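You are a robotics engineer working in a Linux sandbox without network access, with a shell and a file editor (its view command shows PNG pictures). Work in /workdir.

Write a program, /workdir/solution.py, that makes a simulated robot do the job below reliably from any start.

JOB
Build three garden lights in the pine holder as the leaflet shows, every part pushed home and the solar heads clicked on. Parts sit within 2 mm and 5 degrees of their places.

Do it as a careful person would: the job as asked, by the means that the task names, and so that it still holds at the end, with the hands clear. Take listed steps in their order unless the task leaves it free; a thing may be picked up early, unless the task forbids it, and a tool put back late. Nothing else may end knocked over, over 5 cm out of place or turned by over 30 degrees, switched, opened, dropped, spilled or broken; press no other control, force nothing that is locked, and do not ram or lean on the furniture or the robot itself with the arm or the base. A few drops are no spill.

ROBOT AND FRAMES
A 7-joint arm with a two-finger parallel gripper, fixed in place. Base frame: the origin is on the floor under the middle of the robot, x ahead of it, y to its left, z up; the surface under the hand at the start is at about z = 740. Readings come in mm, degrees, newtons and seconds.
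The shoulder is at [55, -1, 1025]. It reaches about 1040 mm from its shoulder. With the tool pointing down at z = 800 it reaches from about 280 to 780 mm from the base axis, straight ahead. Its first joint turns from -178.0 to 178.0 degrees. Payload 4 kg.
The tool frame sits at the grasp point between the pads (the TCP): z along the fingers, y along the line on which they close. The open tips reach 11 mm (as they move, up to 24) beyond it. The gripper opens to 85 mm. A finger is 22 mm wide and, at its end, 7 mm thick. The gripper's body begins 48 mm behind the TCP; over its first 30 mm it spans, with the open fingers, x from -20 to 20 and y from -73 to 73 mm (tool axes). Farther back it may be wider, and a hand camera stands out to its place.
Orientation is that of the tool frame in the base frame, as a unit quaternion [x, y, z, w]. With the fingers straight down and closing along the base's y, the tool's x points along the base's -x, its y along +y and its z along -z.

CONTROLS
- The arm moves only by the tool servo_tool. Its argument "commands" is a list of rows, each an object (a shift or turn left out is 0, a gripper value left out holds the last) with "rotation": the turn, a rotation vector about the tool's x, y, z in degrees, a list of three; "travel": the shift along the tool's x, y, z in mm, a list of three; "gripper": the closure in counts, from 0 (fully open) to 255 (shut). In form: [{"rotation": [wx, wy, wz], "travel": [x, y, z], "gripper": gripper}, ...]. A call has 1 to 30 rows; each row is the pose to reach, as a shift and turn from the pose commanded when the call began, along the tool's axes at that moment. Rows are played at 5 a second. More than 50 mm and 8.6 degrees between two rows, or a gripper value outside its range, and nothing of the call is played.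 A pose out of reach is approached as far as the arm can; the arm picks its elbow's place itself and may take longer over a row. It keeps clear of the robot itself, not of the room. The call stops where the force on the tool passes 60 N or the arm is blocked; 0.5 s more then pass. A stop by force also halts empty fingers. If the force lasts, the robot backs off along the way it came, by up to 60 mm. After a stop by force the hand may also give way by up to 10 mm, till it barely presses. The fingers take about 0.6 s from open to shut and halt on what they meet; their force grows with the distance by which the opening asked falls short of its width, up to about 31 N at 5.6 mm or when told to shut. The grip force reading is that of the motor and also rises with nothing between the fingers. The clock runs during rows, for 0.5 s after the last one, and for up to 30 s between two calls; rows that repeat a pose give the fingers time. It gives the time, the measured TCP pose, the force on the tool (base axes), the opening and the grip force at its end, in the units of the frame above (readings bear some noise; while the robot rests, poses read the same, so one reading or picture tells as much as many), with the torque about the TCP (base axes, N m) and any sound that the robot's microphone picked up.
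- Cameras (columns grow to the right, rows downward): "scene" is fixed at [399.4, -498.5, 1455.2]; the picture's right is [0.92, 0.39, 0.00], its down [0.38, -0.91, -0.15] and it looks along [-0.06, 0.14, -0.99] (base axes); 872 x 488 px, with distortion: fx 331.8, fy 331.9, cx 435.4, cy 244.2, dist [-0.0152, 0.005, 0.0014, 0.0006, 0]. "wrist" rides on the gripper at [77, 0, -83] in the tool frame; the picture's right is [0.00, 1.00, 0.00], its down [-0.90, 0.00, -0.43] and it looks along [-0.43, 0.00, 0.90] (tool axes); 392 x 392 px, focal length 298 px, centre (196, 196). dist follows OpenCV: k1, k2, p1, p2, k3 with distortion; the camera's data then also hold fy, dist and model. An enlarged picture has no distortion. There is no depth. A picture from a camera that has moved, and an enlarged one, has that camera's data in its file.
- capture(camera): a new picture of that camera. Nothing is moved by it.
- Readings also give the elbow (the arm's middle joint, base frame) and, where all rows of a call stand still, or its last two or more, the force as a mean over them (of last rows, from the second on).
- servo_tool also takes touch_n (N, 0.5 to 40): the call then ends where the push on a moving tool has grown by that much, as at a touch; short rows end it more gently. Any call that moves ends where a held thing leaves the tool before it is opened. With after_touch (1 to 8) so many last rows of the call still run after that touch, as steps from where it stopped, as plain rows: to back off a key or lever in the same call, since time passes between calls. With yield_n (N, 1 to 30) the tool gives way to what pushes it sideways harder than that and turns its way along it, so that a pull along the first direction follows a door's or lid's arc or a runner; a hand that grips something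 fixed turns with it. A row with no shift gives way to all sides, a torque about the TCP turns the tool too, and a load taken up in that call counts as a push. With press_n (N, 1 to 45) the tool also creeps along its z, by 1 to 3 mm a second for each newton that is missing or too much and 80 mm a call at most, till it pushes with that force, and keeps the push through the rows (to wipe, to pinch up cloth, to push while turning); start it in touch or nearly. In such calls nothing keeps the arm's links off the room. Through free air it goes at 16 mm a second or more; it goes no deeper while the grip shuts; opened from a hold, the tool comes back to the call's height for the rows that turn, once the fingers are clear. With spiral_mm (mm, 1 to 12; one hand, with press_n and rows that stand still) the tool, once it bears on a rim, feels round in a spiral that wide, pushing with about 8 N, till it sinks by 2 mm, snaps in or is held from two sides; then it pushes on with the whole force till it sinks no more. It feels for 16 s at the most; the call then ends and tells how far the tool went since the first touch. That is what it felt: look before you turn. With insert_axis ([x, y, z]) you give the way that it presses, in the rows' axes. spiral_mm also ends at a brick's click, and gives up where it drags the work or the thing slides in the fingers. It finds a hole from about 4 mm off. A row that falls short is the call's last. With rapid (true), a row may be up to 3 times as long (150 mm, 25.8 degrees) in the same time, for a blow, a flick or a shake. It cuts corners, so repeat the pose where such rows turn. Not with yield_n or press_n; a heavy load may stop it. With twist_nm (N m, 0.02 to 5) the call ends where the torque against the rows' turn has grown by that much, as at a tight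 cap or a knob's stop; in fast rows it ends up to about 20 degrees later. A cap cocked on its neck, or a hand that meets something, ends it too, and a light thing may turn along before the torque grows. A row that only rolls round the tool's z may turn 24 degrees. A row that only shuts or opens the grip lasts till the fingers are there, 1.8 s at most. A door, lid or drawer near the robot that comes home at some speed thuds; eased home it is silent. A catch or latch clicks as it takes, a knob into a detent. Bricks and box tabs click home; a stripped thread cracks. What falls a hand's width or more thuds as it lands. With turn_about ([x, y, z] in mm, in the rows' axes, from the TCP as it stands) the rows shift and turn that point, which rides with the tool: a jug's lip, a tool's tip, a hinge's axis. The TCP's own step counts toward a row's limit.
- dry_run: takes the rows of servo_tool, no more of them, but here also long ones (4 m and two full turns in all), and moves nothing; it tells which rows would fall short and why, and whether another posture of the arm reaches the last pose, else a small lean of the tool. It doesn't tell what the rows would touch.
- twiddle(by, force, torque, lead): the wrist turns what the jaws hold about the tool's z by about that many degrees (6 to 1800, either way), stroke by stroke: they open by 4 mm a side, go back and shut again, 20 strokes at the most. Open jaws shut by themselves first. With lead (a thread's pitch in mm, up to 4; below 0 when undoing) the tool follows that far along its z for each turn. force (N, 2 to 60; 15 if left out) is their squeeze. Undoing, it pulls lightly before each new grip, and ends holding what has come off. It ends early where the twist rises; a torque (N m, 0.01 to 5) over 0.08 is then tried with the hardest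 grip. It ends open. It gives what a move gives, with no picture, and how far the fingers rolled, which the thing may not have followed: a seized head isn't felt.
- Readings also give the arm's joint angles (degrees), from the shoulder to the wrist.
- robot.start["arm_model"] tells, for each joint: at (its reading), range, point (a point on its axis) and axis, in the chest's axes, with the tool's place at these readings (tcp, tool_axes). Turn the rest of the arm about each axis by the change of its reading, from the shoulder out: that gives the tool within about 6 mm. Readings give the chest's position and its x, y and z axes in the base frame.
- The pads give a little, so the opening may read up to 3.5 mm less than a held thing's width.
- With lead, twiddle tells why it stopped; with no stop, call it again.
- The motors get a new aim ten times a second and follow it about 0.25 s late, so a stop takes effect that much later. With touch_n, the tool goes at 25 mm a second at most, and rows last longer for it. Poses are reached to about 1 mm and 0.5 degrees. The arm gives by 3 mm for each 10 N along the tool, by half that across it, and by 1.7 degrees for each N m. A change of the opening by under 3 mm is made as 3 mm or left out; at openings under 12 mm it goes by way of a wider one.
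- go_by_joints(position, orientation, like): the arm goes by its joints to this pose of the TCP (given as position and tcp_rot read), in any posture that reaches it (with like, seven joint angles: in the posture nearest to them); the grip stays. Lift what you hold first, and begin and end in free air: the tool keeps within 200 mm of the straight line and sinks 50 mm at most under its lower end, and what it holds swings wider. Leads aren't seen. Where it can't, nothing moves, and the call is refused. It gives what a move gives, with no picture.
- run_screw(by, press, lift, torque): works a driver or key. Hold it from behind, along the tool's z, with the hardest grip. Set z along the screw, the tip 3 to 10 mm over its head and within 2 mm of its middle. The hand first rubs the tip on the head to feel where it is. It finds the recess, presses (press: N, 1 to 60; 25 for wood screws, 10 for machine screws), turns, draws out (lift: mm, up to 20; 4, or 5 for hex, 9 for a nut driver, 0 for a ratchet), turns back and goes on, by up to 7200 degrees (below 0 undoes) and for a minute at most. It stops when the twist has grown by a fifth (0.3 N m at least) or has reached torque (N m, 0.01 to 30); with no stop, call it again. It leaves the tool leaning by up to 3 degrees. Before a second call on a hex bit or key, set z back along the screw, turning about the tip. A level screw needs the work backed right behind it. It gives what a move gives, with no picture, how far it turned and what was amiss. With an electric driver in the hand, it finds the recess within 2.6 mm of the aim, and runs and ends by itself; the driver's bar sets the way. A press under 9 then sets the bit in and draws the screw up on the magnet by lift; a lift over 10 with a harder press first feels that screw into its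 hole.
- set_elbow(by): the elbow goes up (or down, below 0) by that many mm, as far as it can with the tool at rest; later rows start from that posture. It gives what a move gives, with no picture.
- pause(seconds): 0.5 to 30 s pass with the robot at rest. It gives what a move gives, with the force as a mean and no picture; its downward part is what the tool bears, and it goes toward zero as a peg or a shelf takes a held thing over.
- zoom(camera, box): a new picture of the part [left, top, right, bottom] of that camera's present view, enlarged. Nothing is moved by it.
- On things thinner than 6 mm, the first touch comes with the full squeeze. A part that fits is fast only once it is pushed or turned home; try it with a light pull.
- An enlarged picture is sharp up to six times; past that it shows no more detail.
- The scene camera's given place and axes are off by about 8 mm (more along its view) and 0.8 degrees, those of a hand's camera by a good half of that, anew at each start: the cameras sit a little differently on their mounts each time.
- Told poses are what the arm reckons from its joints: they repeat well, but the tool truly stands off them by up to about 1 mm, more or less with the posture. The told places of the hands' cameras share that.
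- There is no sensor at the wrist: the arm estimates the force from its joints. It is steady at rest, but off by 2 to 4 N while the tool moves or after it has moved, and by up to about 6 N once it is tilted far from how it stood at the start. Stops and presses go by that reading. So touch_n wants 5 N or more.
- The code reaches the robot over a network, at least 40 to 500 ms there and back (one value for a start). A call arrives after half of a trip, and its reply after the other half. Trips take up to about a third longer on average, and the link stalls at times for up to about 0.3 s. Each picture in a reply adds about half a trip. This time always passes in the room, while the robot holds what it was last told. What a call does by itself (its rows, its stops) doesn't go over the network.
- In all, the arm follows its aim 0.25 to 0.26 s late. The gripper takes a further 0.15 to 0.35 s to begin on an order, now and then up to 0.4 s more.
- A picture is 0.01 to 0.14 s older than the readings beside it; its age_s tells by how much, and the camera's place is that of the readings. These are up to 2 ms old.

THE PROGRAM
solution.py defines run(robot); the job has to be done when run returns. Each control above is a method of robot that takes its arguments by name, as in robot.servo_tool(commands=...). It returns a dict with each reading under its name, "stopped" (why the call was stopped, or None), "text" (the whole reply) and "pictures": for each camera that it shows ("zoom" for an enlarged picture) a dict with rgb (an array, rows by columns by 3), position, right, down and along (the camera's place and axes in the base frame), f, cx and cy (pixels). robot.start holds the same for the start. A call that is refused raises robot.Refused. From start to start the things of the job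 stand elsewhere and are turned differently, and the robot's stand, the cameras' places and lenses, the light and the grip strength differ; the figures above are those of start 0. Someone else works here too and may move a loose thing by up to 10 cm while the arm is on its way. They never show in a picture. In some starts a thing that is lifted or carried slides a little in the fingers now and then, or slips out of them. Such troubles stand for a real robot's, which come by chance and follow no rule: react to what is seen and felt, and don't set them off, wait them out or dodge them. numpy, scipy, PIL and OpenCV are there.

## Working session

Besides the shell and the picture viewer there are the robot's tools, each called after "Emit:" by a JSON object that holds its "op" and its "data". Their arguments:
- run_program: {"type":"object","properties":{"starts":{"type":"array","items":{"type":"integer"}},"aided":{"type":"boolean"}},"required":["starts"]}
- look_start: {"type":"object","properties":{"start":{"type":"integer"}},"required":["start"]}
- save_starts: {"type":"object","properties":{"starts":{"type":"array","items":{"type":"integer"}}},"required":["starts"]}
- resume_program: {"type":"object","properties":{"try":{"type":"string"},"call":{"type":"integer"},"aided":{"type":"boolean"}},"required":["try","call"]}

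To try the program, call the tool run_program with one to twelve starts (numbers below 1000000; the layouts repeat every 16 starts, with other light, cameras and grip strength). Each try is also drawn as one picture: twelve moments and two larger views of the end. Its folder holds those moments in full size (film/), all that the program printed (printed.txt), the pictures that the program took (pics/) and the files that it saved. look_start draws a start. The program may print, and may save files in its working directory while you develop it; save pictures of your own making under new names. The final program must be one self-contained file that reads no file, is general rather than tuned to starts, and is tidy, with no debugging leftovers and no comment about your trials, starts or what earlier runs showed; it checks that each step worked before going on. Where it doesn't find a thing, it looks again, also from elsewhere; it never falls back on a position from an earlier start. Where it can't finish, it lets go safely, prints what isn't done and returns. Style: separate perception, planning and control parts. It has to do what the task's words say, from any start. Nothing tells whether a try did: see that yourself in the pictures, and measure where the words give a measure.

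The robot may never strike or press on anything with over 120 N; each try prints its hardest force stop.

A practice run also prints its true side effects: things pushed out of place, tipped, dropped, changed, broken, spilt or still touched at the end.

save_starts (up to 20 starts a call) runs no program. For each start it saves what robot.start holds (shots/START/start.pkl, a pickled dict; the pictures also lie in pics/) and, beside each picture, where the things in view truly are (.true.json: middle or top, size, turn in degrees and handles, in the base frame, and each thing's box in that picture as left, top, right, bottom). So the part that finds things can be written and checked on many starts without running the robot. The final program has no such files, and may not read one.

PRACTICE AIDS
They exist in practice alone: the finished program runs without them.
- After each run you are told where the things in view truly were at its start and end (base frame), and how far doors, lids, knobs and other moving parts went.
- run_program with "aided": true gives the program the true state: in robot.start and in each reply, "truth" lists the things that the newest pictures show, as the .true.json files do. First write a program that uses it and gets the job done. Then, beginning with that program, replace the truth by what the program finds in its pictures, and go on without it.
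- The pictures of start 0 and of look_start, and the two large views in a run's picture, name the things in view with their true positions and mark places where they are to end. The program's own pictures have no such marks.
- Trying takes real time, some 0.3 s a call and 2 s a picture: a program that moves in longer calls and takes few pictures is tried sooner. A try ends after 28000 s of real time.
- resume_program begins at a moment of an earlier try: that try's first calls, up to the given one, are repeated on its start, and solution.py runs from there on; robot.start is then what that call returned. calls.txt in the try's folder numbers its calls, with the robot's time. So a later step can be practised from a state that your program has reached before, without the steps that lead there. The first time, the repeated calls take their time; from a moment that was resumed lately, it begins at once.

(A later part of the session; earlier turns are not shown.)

Emit:
{"op": "run_program", "data": {"starts": [136,137,138,139,140,141,142,143,144,145,146,147], "aided": true}}

```text
start 136: the program ran to its end; ended at 1689 s after 839 calls; force stops 0; side effects: none; picture: runs/035_start136/film.png
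truly, at the start (base frame, mm): ground spike middle [546.0, -98.0, 773.0], turned -119.0 degrees; steel stem middle [668.0, -167.0, 802.0], turned -119.0 degrees; reflector base middle [351.0, -289.0, 777.0], turned 68.0 degrees; ribbed lens middle [494.0, -534.0, 762.0], turned -141.0 degrees; ground spike middle [511.0, -159.0, 773.0], turned -119.0 degrees; steel stem middle [634.0, -228.0, 802.0], turned -119.0 degrees; reflector base middle [97.0, -838.0, 777.0], turned 38.0 degrees; ribbed lens middle [236.0, -328.0, 762.0], turned -70.0 degrees; ground spike middle [477.0, -220.0, 773.0], turned -119.0 degrees; steel stem middle [600.0, -289.0, 802.0], turned -119.0 degrees; reflector base middle [213.0, -777.0, 764.0], turned 118.0 degrees; ribbed lens middle [492.0, -743.0, 762.0], turned 154.0 degrees; solar head middle [257.0, -439.0, 750.0], turned 37.0 degrees; solar head middle [76.0, -620.0, 750.0], turned -119.0 degrees; solar head middle [-33.0, -747.0, 750.0], turned -61.0 degrees; parts board middle [560.0, -186.0, 756.0], turned -119.0 degrees
truly, at the end (base frame, mm): ground spike middle [427.0, -428.0, 794.0], turned 146.0 degrees; steel stem middle [351.0, -505.0, 870.0], turned -169.0 degrees; reflector base middle [505.0, -349.0, 935.0], turned 66.0 degrees; ribbed lens middle [427.0, -428.0, 963.0], turned 60.0 degrees; ground spike middle [351.0, -505.0, 794.0], turned 125.0 degrees; steel stem middle [427.0, -428.0, 870.0], turned -164.0 degrees; reflector base middle [427.0, -428.0, 935.0], turned 83.0 degrees; ribbed lens middle [505.0, -350.0, 963.0], turned -59.0 degrees; ground spike middle [505.0, -349.0, 794.0], turned -59.0 degrees; steel stem middle [505.0, -349.0, 870.0], turned -135.0 degrees; reflector base middle [351.0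, -505.0, 935.0], turned -49.0 degrees; ribbed lens middle [351.0, -505.0, 963.0], turned 156.0 degrees; solar head middle [427.0, -428.0, 990.0], turned 45.0 degrees; solar head middle [506.0, -350.0, 990.0], turned -135.0 degrees; solar head middle [351.0, -505.0, 990.0], turned 45.0 degrees
Setback: the arm was stopped on its way.
Setback: no ribbed lens could be gripped.
Setback: no ribbed lens could be gripped.
Setback: no ribbed lens could be gripped.
Setback: no ribbed lens could be gripped.
Setback: no ribbed lens could be gripped.
The lights are built.

start 137: the program ran to its end; ended at 977 s after 705 calls; force stops 0; side effects: none; picture: runs/035_start137/film.png
truly, at the start (base frame, mm): ground spike middle [703.0, -22.0, 773.0], turned -132.0 degrees; steel stem middle [807.0, -117.0, 802.0], turned -132.0 degrees; reflector base middle [381.0, -693.0, 777.0], turned -74.0 degrees; ribbed lens middle [428.0, -554.0, 762.0], turned 45.0 degrees; ground spike middle [656.0, -74.0, 773.0], turned -132.0 degrees; steel stem middle [760.0, -168.0, 802.0], turned -132.0 degrees; reflector base middle [25.0, -676.0, 777.0], turned -122.0 degrees; ribbed lens middle [101.0, -482.0, 762.0], turned 17.0 degrees; ground spike middle [609.0, -126.0, 773.0], turned -132.0 degrees; steel stem middle [713.0, -220.0, 802.0], turned -132.0 degrees; reflector base middle [279.0, -438.0, 777.0], turned 2.0 degrees; ribbed lens middle [118.0, -729.0, 762.0], turned 133.0 degrees; solar head middle [359.0, -262.0, 750.0], turned 86.0 degrees; solar head middle [487.0, -471.0, 750.0], turned -8.0 degrees; solar head middle [207.0, -497.0, 750.0], turned -130.0 degrees; dish block middle [269.0, -650.0, 751.0], turned -135.0 degrees
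truly, at the end (base frame, mm): ground spike middle [386.0, -469.0, 794.0], turned 55.0 degrees; steel stem middle [540.0, -315.0, 870.0], turned -147.0 degrees; reflector base middle [386.0, -470.0, 935.0], turned -60.0 degrees; ribbed lens middle [540.0, -315.0, 963.0], turned 45.0 degrees; ground spike middle [463.0, -392.0, 794.0], turned 33.0 degrees; steel stem middle [463.0, -392.0, 870.0], turned -163.0 degrees; reflector base middle [540.0, -315.0, 935.0], turned -62.0 degrees; ribbed lens middle [463.0, -392.0, 963.0], turned 61.0 degrees; ground spike middle [540.0, -315.0, 794.0], turned 48.0 degrees; steel stem middle [386.0, -469.0, 870.0], turned -177.0 degrees; reflector base middle [463.0, -392.0, 935.0], turned -82.0 degrees; ribbed lens middle [386.0, -470.0, 963.0], turned 177.0 degrees; solar head middle [386.0, -470.0, 990.0], turned 45.0 degrees; solar head middle [540.0, -315.0, 990.0], turned -135.0 degrees; solar head middle [463.0, -392.0, 990.0], turned -135.0 degrees
The lights are built.

start 138: the program ran to its end; ended at 1174 s after 761 calls; force stops 0; side effects: none; picture: runs/035_start138/film.png
truly, at the start (base frame, mm): ground spike middle [519.0, 367.0, 773.0], turned -84.0 degrees; steel stem middle [659.0, 381.0, 802.0], turned -84.0 degrees; reflector base middle [425.0, -194.0, 777.0], turned 158.0 degrees; ribbed lens middle [727.0, -344.0, 762.0], turned 92.0 degrees; ground spike middle [526.0, 297.0, 773.0], turned -84.0 degrees; steel stem middle [666.0, 311.0, 802.0], turned -84.0 degrees; reflector base middle [444.0, -474.0, 777.0], turned -50.0 degrees; ribbed lens middle [503.0, 35.0, 762.0], turned -34.0 degrees; ground spike middle [533.0, 228.0, 773.0], turned -84.0 degrees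; steel stem middle [673.0, 241.0, 802.0], turned -84.0 degrees; reflector base middle [560.0, -273.0, 777.0], turned 55.0 degrees; ribbed lens middle [490.0, -388.0, 762.0], turned -121.0 degrees; solar head middle [528.0, -61.0, 750.0], turned 38.0 degrees; solar head middle [508.0, -177.0, 750.0], turned -175.0 degrees; solar head middle [555.0, -516.0, 750.0], turned 113.0 degrees; parts board middle [581.0, 303.0, 756.0], turned -84.0 degrees
truly, at the end (base frame, mm): ground spike middle [604.0, 110.0, 794.0], turned 123.0 degrees; steel stem middle [604.0, 110.0, 870.0], turned -98.0 degrees; reflector base middle [606.0, -1.0, 935.0], turned -169.0 degrees; ribbed lens middle [605.0, -111.0, 963.0], turned 107.0 degrees; ground spike middle [606.0, -1.0, 794.0], turned -147.0 degrees; steel stem middle [606.0, -1.0, 870.0], turned -108.0 degrees; reflector base middle [605.0, -111.0, 935.0], turned -24.0 degrees; ribbed lens middle [605.0, 110.0, 964.0], turned -150.0 degrees; ground spike middle [605.0, -111.0, 794.0], turned -33.0 degrees; steel stem middle [605.0, -111.0, 870.0], turned -125.0 degrees; reflector base middle [605.0, 110.0, 935.0], turned 100.0 degrees; ribbed lens middle [606.0, 0.0, 963.0], turned -46.0 degrees; solar head middle [605.0, 110.0, 990.0], turned 90.0 degrees; solar head middle [606.0, 0.0, 990.0], turned -90.0 degrees; solar head middle [605.0, -111.0, 990.0], turned 89.0 degrees
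Setback: the arm was stopped on its way.
The lights are built.

start 139: the program ran to its end; ended at 1162 s after 788 calls; force stops 0; side effects: none; picture: runs/035_start139/film.png
truly, at the start (base frame, mm): ground spike middle [462.0, 560.0, 773.0], turned -88.0 degrees; steel stem middle [602.0, 564.0, 802.0], turned -88.0 degrees; reflector base middle [616.0, 118.0, 777.0], turned 120.0 degrees; ribbed lens middle [383.0, -290.0, 762.0], turned 122.0 degrees; ground spike middle [464.0, 490.0, 773.0], turned -88.0 degrees; steel stem middle [604.0, 494.0, 802.0], turned -88.0 degrees; reflector base middle [761.0, -43.0, 777.0], turned 178.0 degrees; ribbed lens middle [500.0, -205.0, 762.0], turned 95.0 degrees; ground spike middle [466.0, 420.0, 773.0], turned -88.0 degrees; steel stem middle [607.0, 424.0, 802.0], turned -88.0 degrees; reflector base middle [688.0, -163.0, 777.0], turned 86.0 degrees; ribbed lens middle [482.0, -297.0, 762.0], turned 121.0 degrees; solar head middle [525.0, -91.0, 750.0], turned 97.0 degrees; solar head middle [459.0, 11.0, 750.0], turned 161.0 degrees; solar head middle [364.0, -157.0, 750.0], turned -108.0 degrees; dish block middle [600.0, -170.0, 751.0], turned -90.0 degrees
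truly, at the end (base frame, mm): ground spike middle [554.0, 41.0, 794.0], turned 123.0 degrees; steel stem middle [555.0, 260.0, 870.0], turned -104.0 degrees; reflector base middle [555.0, 260.0, 935.0], turned 179.0 degrees; ribbed lens middle [555.0, 40.0, 964.0], turned 0.0 degrees; ground spike middle [554.0, 150.0, 794.0], turned -150.0 degrees; steel stem middle [554.0, 150.0, 870.0], turned -118.0 degrees; reflector base middle [555.0, 40.0, 935.0], turned 178.0 degrees; ribbed lens middle [555.0, 150.0, 963.0], turned 141.0 degrees; steel stem middle [554.0, 41.0, 870.0], turned -134.0 degrees; reflector base middle [555.0, 150.0, 935.0], turned 118.0 degrees; ribbed lens middle [555.0, 260.0, 963.0], turned -179.0 degrees; solar head middle [555.0, 40.0, 990.0], turned 90.0 degrees; solar head middle [555.0, 260.0, 990.0], turned -90.0 degrees; solar head middle [555.0, 150.0, 990.0], turned -90.0 degrees
Setback: the arm was stopped on its way.
The lights are built.

start 140: the program ran to its end; ended at 1159 s after 695 calls; force stops 0; side effects: none; picture: runs/035_start140/film.png
truly, at the start (base frame, mm): ground spike middle [476.0, 398.0, 773.0], turned -86.0 degrees; steel stem middle [616.0, 409.0, 802.0], turned -86.0 degrees; reflector base middle [630.0, 31.0, 777.0], turned 164.0 degrees; ribbed lens middle [381.0, -276.0, 762.0], turned -162.0 degrees; ground spike middle [481.0, 328.0, 773.0], turned -86.0 degrees; steel stem middle [621.0, 339.0, 802.0], turned -86.0 degrees; reflector base middle [618.0, -119.0, 777.0], turned 36.0 degrees; ribbed lens middle [747.0, -233.0, 762.0], turned 132.0 degrees; ground spike middle [487.0, 258.0, 773.0], turned -86.0 degrees; steel stem middle [627.0, 269.0, 802.0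], turned -86.0 degrees; reflector base middle [477.0, -300.0, 777.0], turned 9.0 degrees; ribbed lens middle [529.0, -434.0, 762.0], turned 82.0 degrees; solar head middle [361.0, -22.0, 750.0], turned -159.0 degrees; solar head middle [426.0, -526.0, 750.0], turned 40.0 degrees; solar head middle [420.0, -136.0, 750.0], turned 90.0 degrees; parts board middle [536.0, 333.0, 756.0], turned -86.0 degrees
truly, at the end (base frame, mm): ground spike middle [555.0, 0.0, 794.0], turned 128.0 degrees; steel stem middle [556.0, 110.0, 870.0], turned -97.0 degrees; reflector base middle [555.0, 0.0, 935.0], turned 165.0 degrees; ribbed lens middle [556.0, 110.0, 963.0], turned -101.0 degrees; steel stem middle [556.0, -110.0, 870.0], turned -126.0 degrees; reflector base middle [556.0, 110.0, 935.0], turned 52.0 degrees; ribbed lens middle [556.0, -110.0, 963.0], turned 131.0 degrees; ground spike middle [556.0, -110.0, 794.0], turned -46.0 degrees; steel stem middle [555.0, 0.0, 870.0], turned -111.0 degrees; reflector base middle [556.0, -110.0, 935.0], turned 2.0 degrees; ribbed lens middle [555.0, 0.0, 963.0], turned 99.0 degrees; solar head middle [556.0, -110.0, 990.0], turned -90.0 degrees; solar head middle [556.0, 110.0, 990.0], turned 90.0 degrees; solar head middle [555.0, 0.0, 990.0], turned 90.0 degrees
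Setback: the reflector base is not where it was.
The lights are built.

start 141: the program ran to its end; ended at 1158 s after 726 calls; force stops 0; side effects: none; picture: runs/035_start141/film.png
truly, at the start (base frame, mm): ground spike middle [528.0, -72.0, 773.0], turned -137.0 degrees; steel stem middle [623.0, -175.0, 802.0], turned -137.0 degrees; reflector base middle [226.0, -481.0, 777.0], turned 102.0 degrees; ribbed lens middle [-2.0, -727.0, 762.0], turned 107.0 degrees; ground spike middle [477.0, -119.0, 773.0], turned -137.0 degrees; steel stem middle [572.0, -223.0, 802.0], turned -137.0 degrees; reflector base middle [331.0, -735.0, 777.0], turned 46.0 degrees; ribbed lens middle [180.0, -391.0, 762.0], turned 143.0 degrees; ground spike middle [425.0, -166.0, 773.0], turned -137.0 degrees; steel stem middle [520.0, -270.0, 802.0], turned -137.0 degrees; reflector base middle [6.0, -592.0, 777.0], turned -155.0 degrees; ribbed lens middle [325.0, -618.0, 762.0], turned -45.0 degrees; solar head middle [407.0, -568.0, 750.0], turned 68.0 degrees; solar head middle [-127.0, -709.0, 750.0], turned 129.0 degrees; solar head middle [94.0, -453.0, 750.0], turned 108.0 degrees; parts board middle [514.0, -160.0, 756.0], turned -137.0 degrees
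truly, at the end (base frame, mm): ground spike middle [244.0, -541.0, 794.0], turned 33.0 degrees; steel stem middle [244.0, -541.0, 870.0], turned 162.0 degrees; reflector base middle [400.0, -386.0, 935.0], turned -123.0 degrees; ribbed lens middle [244.0, -541.0, 963.0], turned 132.0 degrees; ground spike middle [322.0, -463.0, 794.0], turned 6.0 degrees; steel stem middle [322.0, -463.0, 870.0], turned 177.0 degrees; reflector base middle [244.0, -541.0, 935.0], turned 30.0 degrees; ribbed lens middle [399.0, -386.0, 963.0], turned 174.0 degrees; ground spike middle [400.0, -386.0, 794.0], turned 9.0 degrees; steel stem middle [400.0, -386.0, 870.0], turned -152.0 degrees; reflector base middle [322.0, -463.0, 935.0], turned -125.0 degrees; ribbed lens middle [322.0, -463.0, 963.0], turned -44.0 degrees; solar head middle [399.0, -386.0, 990.0], turned 45.0 degrees; solar head middle [244.0, -541.0, 990.0], turned -135.0 degrees; solar head middle [322.0, -463.0, 990.0], turned -135.0 degrees
Setback: the ribbed lens is not between the fingers.
The lights are built.

start 142: the program ran to its end; ended at 1071 s after 736 calls; force stops 0; side effects: none; picture: runs/035_start142/film.png
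truly, at the start (base frame, mm): ground spike middle [701.0, 3.0, 773.0], turned -153.0 degrees; steel stem middle [766.0, -121.0, 802.0], turned -153.0 degrees; reflector base middle [481.0, -607.0, 777.0], turned -27.0 degrees; ribbed lens middle [100.0, -615.0, 762.0], turned -119.0 degrees; ground spike middle [639.0, -29.0, 773.0], turned -153.0 degrees; steel stem middle [704.0, -154.0, 802.0], turned -153.0 degrees; reflector base middle [383.0, -315.0, 777.0], turned -32.0 degrees; ribbed lens middle [294.0, -273.0, 762.0], turned 6.0 degrees; ground spike middle [577.0, -61.0, 773.0], turned -153.0 degrees; steel stem middle [642.0, -186.0, 802.0], turned -153.0 degrees; reflector base middle [168.0, -708.0, 777.0], turned -136.0 degrees; ribbed lens middle [224.0, -442.0, 762.0], turned -39.0 degrees; solar head middle [93.0, -442.0, 750.0], turned -28.0 degrees; solar head middle [64.0, -705.0, 750.0], turned 127.0 degrees; solar head middle [176.0, -329.0, 750.0], turned 163.0 degrees; dish block middle [389.0, -606.0, 751.0], turned -157.0 degrees
truly, at the end (base frame, mm): ground spike middle [350.0, -434.0, 794.0], turned 11.0 degrees; steel stem middle [505.0, -279.0, 870.0], turned -167.0 degrees; reflector base middle [350.0, -434.0, 935.0], turned -15.0 degrees; ribbed lens middle [505.0, -279.0, 963.0], turned -65.0 degrees; ground spike middle [427.0, -357.0, 794.0], turned 76.0 degrees; steel stem middle [350.0, -434.0, 870.0], turned 161.0 degrees; reflector base middle [505.0, -279.0, 935.0], turned -34.0 degrees; ribbed lens middle [428.0, -357.0, 964.0], turned 2.0 degrees; steel stem middle [427.0, -357.0, 870.0], turned 176.0 degrees; reflector base middle [428.0, -357.0, 935.0], turned -109.0 degrees; ribbed lens middle [350.0,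 -434.0, 963.0], turned -42.0 degrees; solar head middle [506.0, -279.0, 990.0], turned 45.0 degrees; solar head middle [350.0, -434.0, 990.0], turned -135.0 degrees; solar head middle [428.0, -357.0, 990.0], turned -135.0 degrees
Setback: the ribbed lens is not between the fingers.
The lights are built.

start 143: the program ran to its end; ended at 2902 s after 1308 calls; force stops 0; side effects: pl dish block was pushed out of place; picture: runs/035_start143/film.png
truly, at the start (base frame, mm): ground spike middle [400.0, 231.0, 773.0], turned -71.0 degrees; steel stem middle [532.0, 277.0, 802.0], turned -71.0 degrees; reflector base middle [450.0, -459.0, 777.0], turned -55.0 degrees; ribbed lens middle [373.0, -324.0, 762.0], turned -7.0 degrees; ground spike middle [423.0, 165.0, 773.0], turned -71.0 degrees; steel stem middle [556.0, 211.0, 802.0], turned -71.0 degrees; reflector base middle [474.0, -217.0, 777.0], turned 38.0 degrees; ribbed lens middle [377.0, -201.0, 762.0], turned 138.0 degrees; ground spike middle [447.0, 99.0, 773.0], turned -71.0 degrees; steel stem middle [579.0, 145.0, 802.0], turned -71.0 degrees; reflector base middle [729.0, -459.0, 777.0], turned -120.0 degrees; ribbed lens middle [493.0, -297.0, 762.0], turned 79.0 degrees; solar head middle [518.0, -613.0, 750.0], turned -68.0 degrees; solar head middle [648.0, -162.0, 750.0], turned -124.0 degrees; solar head middle [755.0, -346.0, 750.0], turned 47.0 degrees; parts board middle [476.0, 183.0, 756.0], turned -71.0 degrees
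truly, at the end (base frame, mm): steel stem middle [555.0, -260.0, 870.0], turned -142.0 degrees; reflector base middle [555.0, -151.0, 935.0], turned -26.0 degrees; ground spike middle [555.0, -260.0, 794.0], turned -33.0 degrees; steel stem middle [554.0, -40.0, 870.0], turned -104.0 degrees; reflector base middle [555.0, -40.0, 935.0], turned 23.0 degrees; ribbed lens middle [555.0, -151.0, 964.0], turned 151.0 degrees; ground spike middle [554.0, -150.0, 794.0], turned -30.0 degrees; steel stem middle [554.0, -150.0, 870.0], turned -70.0 degrees; reflector base middle [554.0, -261.0, 935.0], turned -136.0 degrees; ribbed lens middle [555.0, -40.0, 964.0], turned -166.0 degrees; solar head middle [518.0, -613.0, 750.0], turned -68.0 degrees; solar head middle [648.0, -162.0, 750.0], turned -124.0 degrees; solar head middle [755.0, -346.0, 750.0], turned 47.0 degrees; dish block middle [346.0, -289.0, 751.0], turned 135.0 degrees
Setback: the arm was stopped on its way.
Setback: the ribbed lens is not where it was.
Setback: the ribbed lens is not where it was.
Setback: the ribbed lens is not where it was.
Setback: the ribbed lens is not where it was.
Setback: no ribbed lens could be gripped.
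Setback: the ribbed lens is not where it was.
Setback: no ribbed lens could be gripped.
Setback: no ribbed lens could be gripped.
Setback: no ribbed lens could be gripped.
Setback: the ribbed lens is not where it was.
Not done: the ribbed lens of light 1, the solar head of light 1, the solar head of light 2, the solar head of light 3.

start 144: the program ran to its end; ended at 1113 s after 727 calls; force stops 0; side effects: none; picture: runs/035_start144/film.png
truly, at the start (base frame, mm): ground spike middle [599.0, -77.0, 773.0], turned -121.0 degrees; steel stem middle [720.0, -149.0, 802.0], turned -121.0 degrees; reflector base middle [213.0, -381.0, 777.0], turned 116.0 degrees; ribbed lens middle [137.0, -705.0, 762.0], turned 10.0 degrees; ground spike middle [563.0, -137.0, 773.0], turned -121.0 degrees; steel stem middle [684.0, -209.0, 802.0], turned -121.0 degrees; reflector base middle [70.0, -815.0, 777.0], turned -115.0 degrees; ribbed lens middle [314.0, -446.0, 762.0], turned -133.0 degrees; ground spike middle [527.0, -197.0, 773.0], turned -121.0 degrees; steel stem middle [648.0, -270.0, 802.0], turned -121.0 degrees; reflector base middle [425.0, -699.0, 777.0], turned 94.0 degrees; ribbed lens middle [139.0, -522.0, 762.0], turned 150.0 degrees; solar head middle [419.0, -289.0, 750.0], turned -151.0 degrees; solar head middle [-57.0, -720.0, 750.0], turned -79.0 degrees; solar head middle [65.0, -609.0, 750.0], turned 93.0 degrees; parts board middle [611.0, -166.0, 756.0], turned -121.0 degrees
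truly, at the end (base frame, mm): ground spike middle [470.0, -385.0, 794.0], turned -57.0 degrees; steel stem middle [315.0, -540.0, 870.0], turned 180.0 degrees; reflector base middle [470.0, -385.0, 935.0], turned 146.0 degrees; ribbed lens middle [315.0, -540.0, 964.0], turned 41.0 degrees; ground spike middle [392.0, -463.0, 794.0], turned -73.0 degrees; steel stem middle [392.0, -463.0, 870.0], turned 178.0 degrees; reflector base middle [392.0, -463.0, 935.0], turned -70.0 degrees; ribbed lens middle [470.0, -385.0, 963.0], turned 106.0 degrees; ground spike middle [315.0, -540.0, 794.0], turned 120.0 degrees; steel stem middle [470.0, -385.0, 870.0], turned -136.0 degrees; reflector base middle [315.0, -540.0, 935.0], turned 110.0 degrees; ribbed lens middle [392.0, -463.0, 963.0], turned 165.0 degrees; solar head middle [470.0, -385.0, 990.0], turned -135.0 degrees; solar head middle [315.0, -540.0, 990.0], turned 45.0 degrees; solar head middle [392.0, -463.0, 990.0], turned 45.0 degrees
The lights are built.

start 145: the program ran to its end; ended at 1184 s after 737 calls; force stops 0; side effects: none; picture: runs/035_start145/film.png
truly, at the start (base frame, mm): ground spike middle [61.0, 590.0, 773.0], turned -53.0 degrees; steel stem middle [173.0, 674.0, 802.0], turned -53.0 degrees; reflector base middle [406.0, 143.0, 777.0], turned -137.0 degrees; ribbed lens middle [232.0, 362.0, 762.0], turned -101.0 degrees; ground spike middle [102.0, 534.0, 773.0], turned -53.0 degrees; steel stem middle [215.0, 618.0, 802.0], turned -53.0 degrees; reflector base middle [642.0, 442.0, 777.0], turned -42.0 degrees; ribbed lens middle [475.0, 187.0, 762.0], turned -81.0 degrees; ground spike middle [144.0, 478.0, 773.0], turned -53.0 degrees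; steel stem middle [257.0, 562.0, 802.0], turned -53.0 degrees; reflector base middle [887.0, 146.0, 777.0], turned 25.0 degrees; ribbed lens middle [654.0, -93.0, 762.0], turned -54.0 degrees; solar head middle [527.0, 73.0, 750.0], turned 0.0 degrees; solar head middle [396.0, 286.0, 750.0], turned 115.0 degrees; solar head middle [701.0, -8.0, 750.0], turned 107.0 degrees; parts board middle [147.0, 567.0, 756.0], turned -53.0 degrees
truly, at the end (base frame, mm): steel stem middle [351.0, 435.0, 870.0], turned -73.0 degrees; reflector base middle [351.0, 435.0, 935.0], turned -95.0 degrees; ribbed lens middle [428.0, 357.0, 964.0], turned -119.0 degrees; ground spike middle [506.0, 279.0, 794.0], turned -132.0 degrees; steel stem middle [506.0, 279.0, 870.0], turned -101.0 degrees; reflector base middle [428.0, 357.0, 935.0], turned -30.0 degrees; ribbed lens middle [351.0, 435.0, 963.0], turned 51.0 degrees; steel stem middle [428.0, 357.0, 870.0], turned -89.0 degrees; reflector base middle [506.0, 279.0, 935.0], turned 56.0 degrees; ribbed lens middle [506.0, 279.0, 963.0], turned -22.0 degrees; solar head middle [506.0, 279.0, 990.0], turned -45.0 degrees; solar head middle [351.0, 435.0, 990.0], turned 135.0 degrees; solar head middle [428.0, 357.0, 990.0], turned 135.0 degrees
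Setback: the fingers met something beside the ribbed lens.
The lights are built.

start 146: the program ran to its end; ended at 1363 s after 814 calls; force stops 0; side effects: none; picture: runs/035_start146/film.png
truly, at the start (base frame, mm): ground spike middle [515.0, -60.0, 773.0], turned -122.0 degrees; steel stem middle [635.0, -134.0, 802.0], turned -122.0 degrees; reflector base middle [169.0, -534.0, 777.0], turned 80.0 degrees; ribbed lens middle [191.0, -318.0, 762.0], turned 32.0 degrees; ground spike middle [479.0, -119.0, 773.0], turned -122.0 degrees; steel stem middle [598.0, -193.0, 802.0], turned -122.0 degrees; reflector base middle [409.0, -657.0, 777.0], turned -66.0 degrees; ribbed lens middle [99.0, -414.0, 762.0], turned 20.0 degrees; ground spike middle [442.0, -179.0, 773.0], turned -122.0 degrees; steel stem middle [561.0, -253.0, 802.0], turned -122.0 degrees; reflector base middle [238.0, -716.0, 777.0], turned 109.0 degrees; ribbed lens middle [-82.0, -606.0, 762.0], turned 149.0 degrees; solar head middle [264.0, -370.0, 750.0], turned -145.0 degrees; solar head middle [33.0, -504.0, 750.0], turned 159.0 degrees; solar head middle [-90.0, -718.0, 750.0], turned -26.0 degrees; dish block middle [127.0, -721.0, 751.0], turned -135.0 degrees
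truly, at the end (base frame, mm): ground spike middle [245.0, -541.0, 794.0], turned -80.0 degrees; steel stem middle [245.0, -541.0, 870.0], turned 157.0 degrees; reflector base middle [400.0, -385.0, 935.0], turned -115.0 degrees; ribbed lens middle [245.0, -541.0, 963.0], turned 32.0 degrees; ground spike middle [400.0, -385.0, 794.0], turned 15.0 degrees; steel stem middle [322.0, -463.0, 870.0], turned 178.0 degrees; reflector base middle [245.0, -541.0, 935.0], turned -66.0 degrees; ribbed lens middle [322.0, -463.0, 963.0], turned 45.0 degrees; ground spike middle [322.0, -463.0, 794.0], turned -85.0 degrees; steel stem middle [400.0, -385.0, 870.0], turned -137.0 degrees; reflector base middle [322.0, -463.0, 935.0], turned 128.0 degrees; ribbed lens middle [400.0, -385.0, 963.0], turned -151.0 degrees; solar head middle [400.0, -385.0, 990.0], turned -135.0 degrees; solar head middle [322.0, -464.0, 990.0], turned -135.0 degrees; solar head middle [245.0, -541.0, 990.0], turned 45.0 degrees
Setback: the arm was stopped on its way.
Setback: the arm could not rise.
The lights are built.

start 147: the program ran to its end; ended at 1218 s after 710 calls; force stops 0; side effects: none; picture: runs/035_start147/film.png
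truly, at the start (base frame, mm): ground spike middle [665.0, -54.0, 773.0], turned -130.0 degrees; steel stem middle [773.0, -143.0, 802.0], turned -130.0 degrees; reflector base middle [306.0, -323.0, 777.0], turned -126.0 degrees; ribbed lens middle [271.0, -460.0, 762.0], turned -127.0 degrees; ground spike middle [620.0, -108.0, 773.0], turned -130.0 degrees; steel stem middle [729.0, -197.0, 802.0], turned -130.0 degrees; reflector base middle [297.0, -784.0, 777.0], turned 73.0 degrees; ribbed lens middle [179.0, -431.0, 762.0], turned -133.0 degrees; ground spike middle [576.0, -162.0, 773.0], turned -130.0 degrees; steel stem middle [684.0, -251.0, 802.0], turned -130.0 degrees; reflector base middle [244.0, -570.0, 777.0], turned 133.0 degrees; ribbed lens middle [113.0, -608.0, 762.0], turned 13.0 degrees; solar head middle [549.0, -541.0, 750.0], turned 11.0 degrees; solar head middle [455.0, -589.0, 750.0], turned -29.0 degrees; solar head middle [62.0, -703.0, 750.0], turned 170.0 degrees; parts board middle [663.0, -143.0, 756.0], turned -130.0 degrees
truly, at the end (base frame, mm): ground spike middle [428.0, -427.0, 794.0], turned 9.0 degrees; steel stem middle [505.0, -350.0, 870.0], turned -159.0 degrees; reflector base middle [506.0, -350.0, 935.0], turned -110.0 degrees; ribbed lens middle [506.0, -350.0, 964.0], turned 8.0 degrees; ground spike middle [505.0, -350.0, 794.0], turned 80.0 degrees; steel stem middle [428.0, -427.0, 870.0], turned -158.0 degrees; reflector base middle [351.0, -505.0, 935.0], turned 103.0 degrees; ribbed lens middle [428.0, -427.0, 963.0], turned -103.0 degrees; ground spike middle [351.0, -505.0, 794.0], turned 137.0 degrees; steel stem middle [351.0, -505.0, 870.0], turned -171.0 degrees; reflector base middle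 [428.0, -427.0, 935.0], turned 147.0 degrees; ribbed lens middle [351.0, -505.0, 963.0], turned 44.0 degrees; solar head middle [428.0, -427.0, 990.0], turned 45.0 degrees; solar head middle [350.0, -505.0, 990.0], turned 45.0 degrees; solar head middle [506.0, -350.0, 990.0], turned -135.0 degrees
The lights are built.
```

```bash
cd /workdir/dev; cp core.py keep/core_035.py; ls; ls /workdir
```

```text
__pycache__
benches.pkl
build.sh
c117.py
cal0.npy
cal0.py
core.py
d131.py
dbg.py
dr.py
dr.sh
ed.py
ev.py
ex.py
geo.py
gj.py
hy.py
idl.py
ih.py
ih2.py
ih3.py
ins.py
ir.py
ir.sh
ir2.py
ir3.py
ir_cases.pkl
irv.py
jam.py
jam2.py
jams.pkl
keep
kin.py
lg.sh
lint.py
ln.sh
mont.py
mt.py
mv.py
nb.py
pm.py
pp.py
ps.py
ps2.py
ps2.sh
pv.py
q1.py
q10.py
q11.py
q12.py
q2.py
q3.py
q4.py
q5.py
q6.py
q7.py
q8.py
q9.py
rec.py
rf.py
rf2.py
rp.py
sc.py
sc2.py
sc3.py
sc4.py
sc5.py
sc6.py
sc7.py
shp.py
sl.sh
sl2.py
sm.sh
src
st.py
sv.py
t1.py
t2.py
t3.py
te.py
ul.py
ul2.py
ul3.py
up.py
v1.py
viz.py
wrap.py
wrap_m.py
wrap_n.py
wrap_p.py
wrap_s.py
wrap_u.py
dev
pics
runs
shots
solution.py
start0
```

```bash
cd /workdir/dev; cat sm.sh; cat ln.sh; sh sm.sh 035_start143
```

```text
# sm.sh runprefix: summary of runs
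for d in /workdir/runs/$1*/; do echo "== $(basename $d) parts $(grep -c 'on_light.*-> <' $d/log.txt) snaps $(grep -c snap $d/log.txt) $(grep END $d/log.txt)"; grep -n '!!\|>> push_home\|>> lay_over\|thud\|Error\|out of reach' $d/log.txt | sed -E 's/<light[^>]*>//; s/ F \[.*q \[[^]]*\]//' | cut -c1-${2:-170}; done
# ln.sh run from to : condensed raw lines
sed -n "$2,$3p" /workdir/runs/$1/log.txt | grep -v 'pause\|^>> choose' | sed -E 's/<light[^>]*>//; s/servo_ comma=/r/; s/ t [0-9.]+ \[/ [/; s/ g [0-9.]+ q/ q/; s/(in_hand) <[^>]*> ->/\1/; s/, /,/g; s/ +/ /g' | cut -c1-${4:-150}
== 035_start143 parts 12 snaps 0 END real 4585 sim 2902.1
585:#497 go_by_ t 776.1 [370.9, -324.5, 1043.5] the held thing left the tool; the commanded pose is now the  {'heard': 'thud'}
586:!! insert the arm was stopped on its way
588:#498 pause secon=0.5 t 777.4 [370.9, -324.5, 1043.6]  {'heard': 'thud'}
713:!! fetch the ribbed lens is not where it was
781:!! fetch the ribbed lens is not where it was
880:!! fetch the ribbed lens is not where it was
988:>> lay_over 
1020:!! fetch the ribbed lens is not where it was
1185:!! fetch no ribbed lens could be gripped
1282:!! fetch the ribbed lens is not where it was
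1411:!! fetch no ribbed lens could be gripped
1542:!! fetch no ribbed lens could be gripped
1670:!! fetch no ribbed lens could be gripped
1812:!! fetch the ribbed lens is not where it was
```

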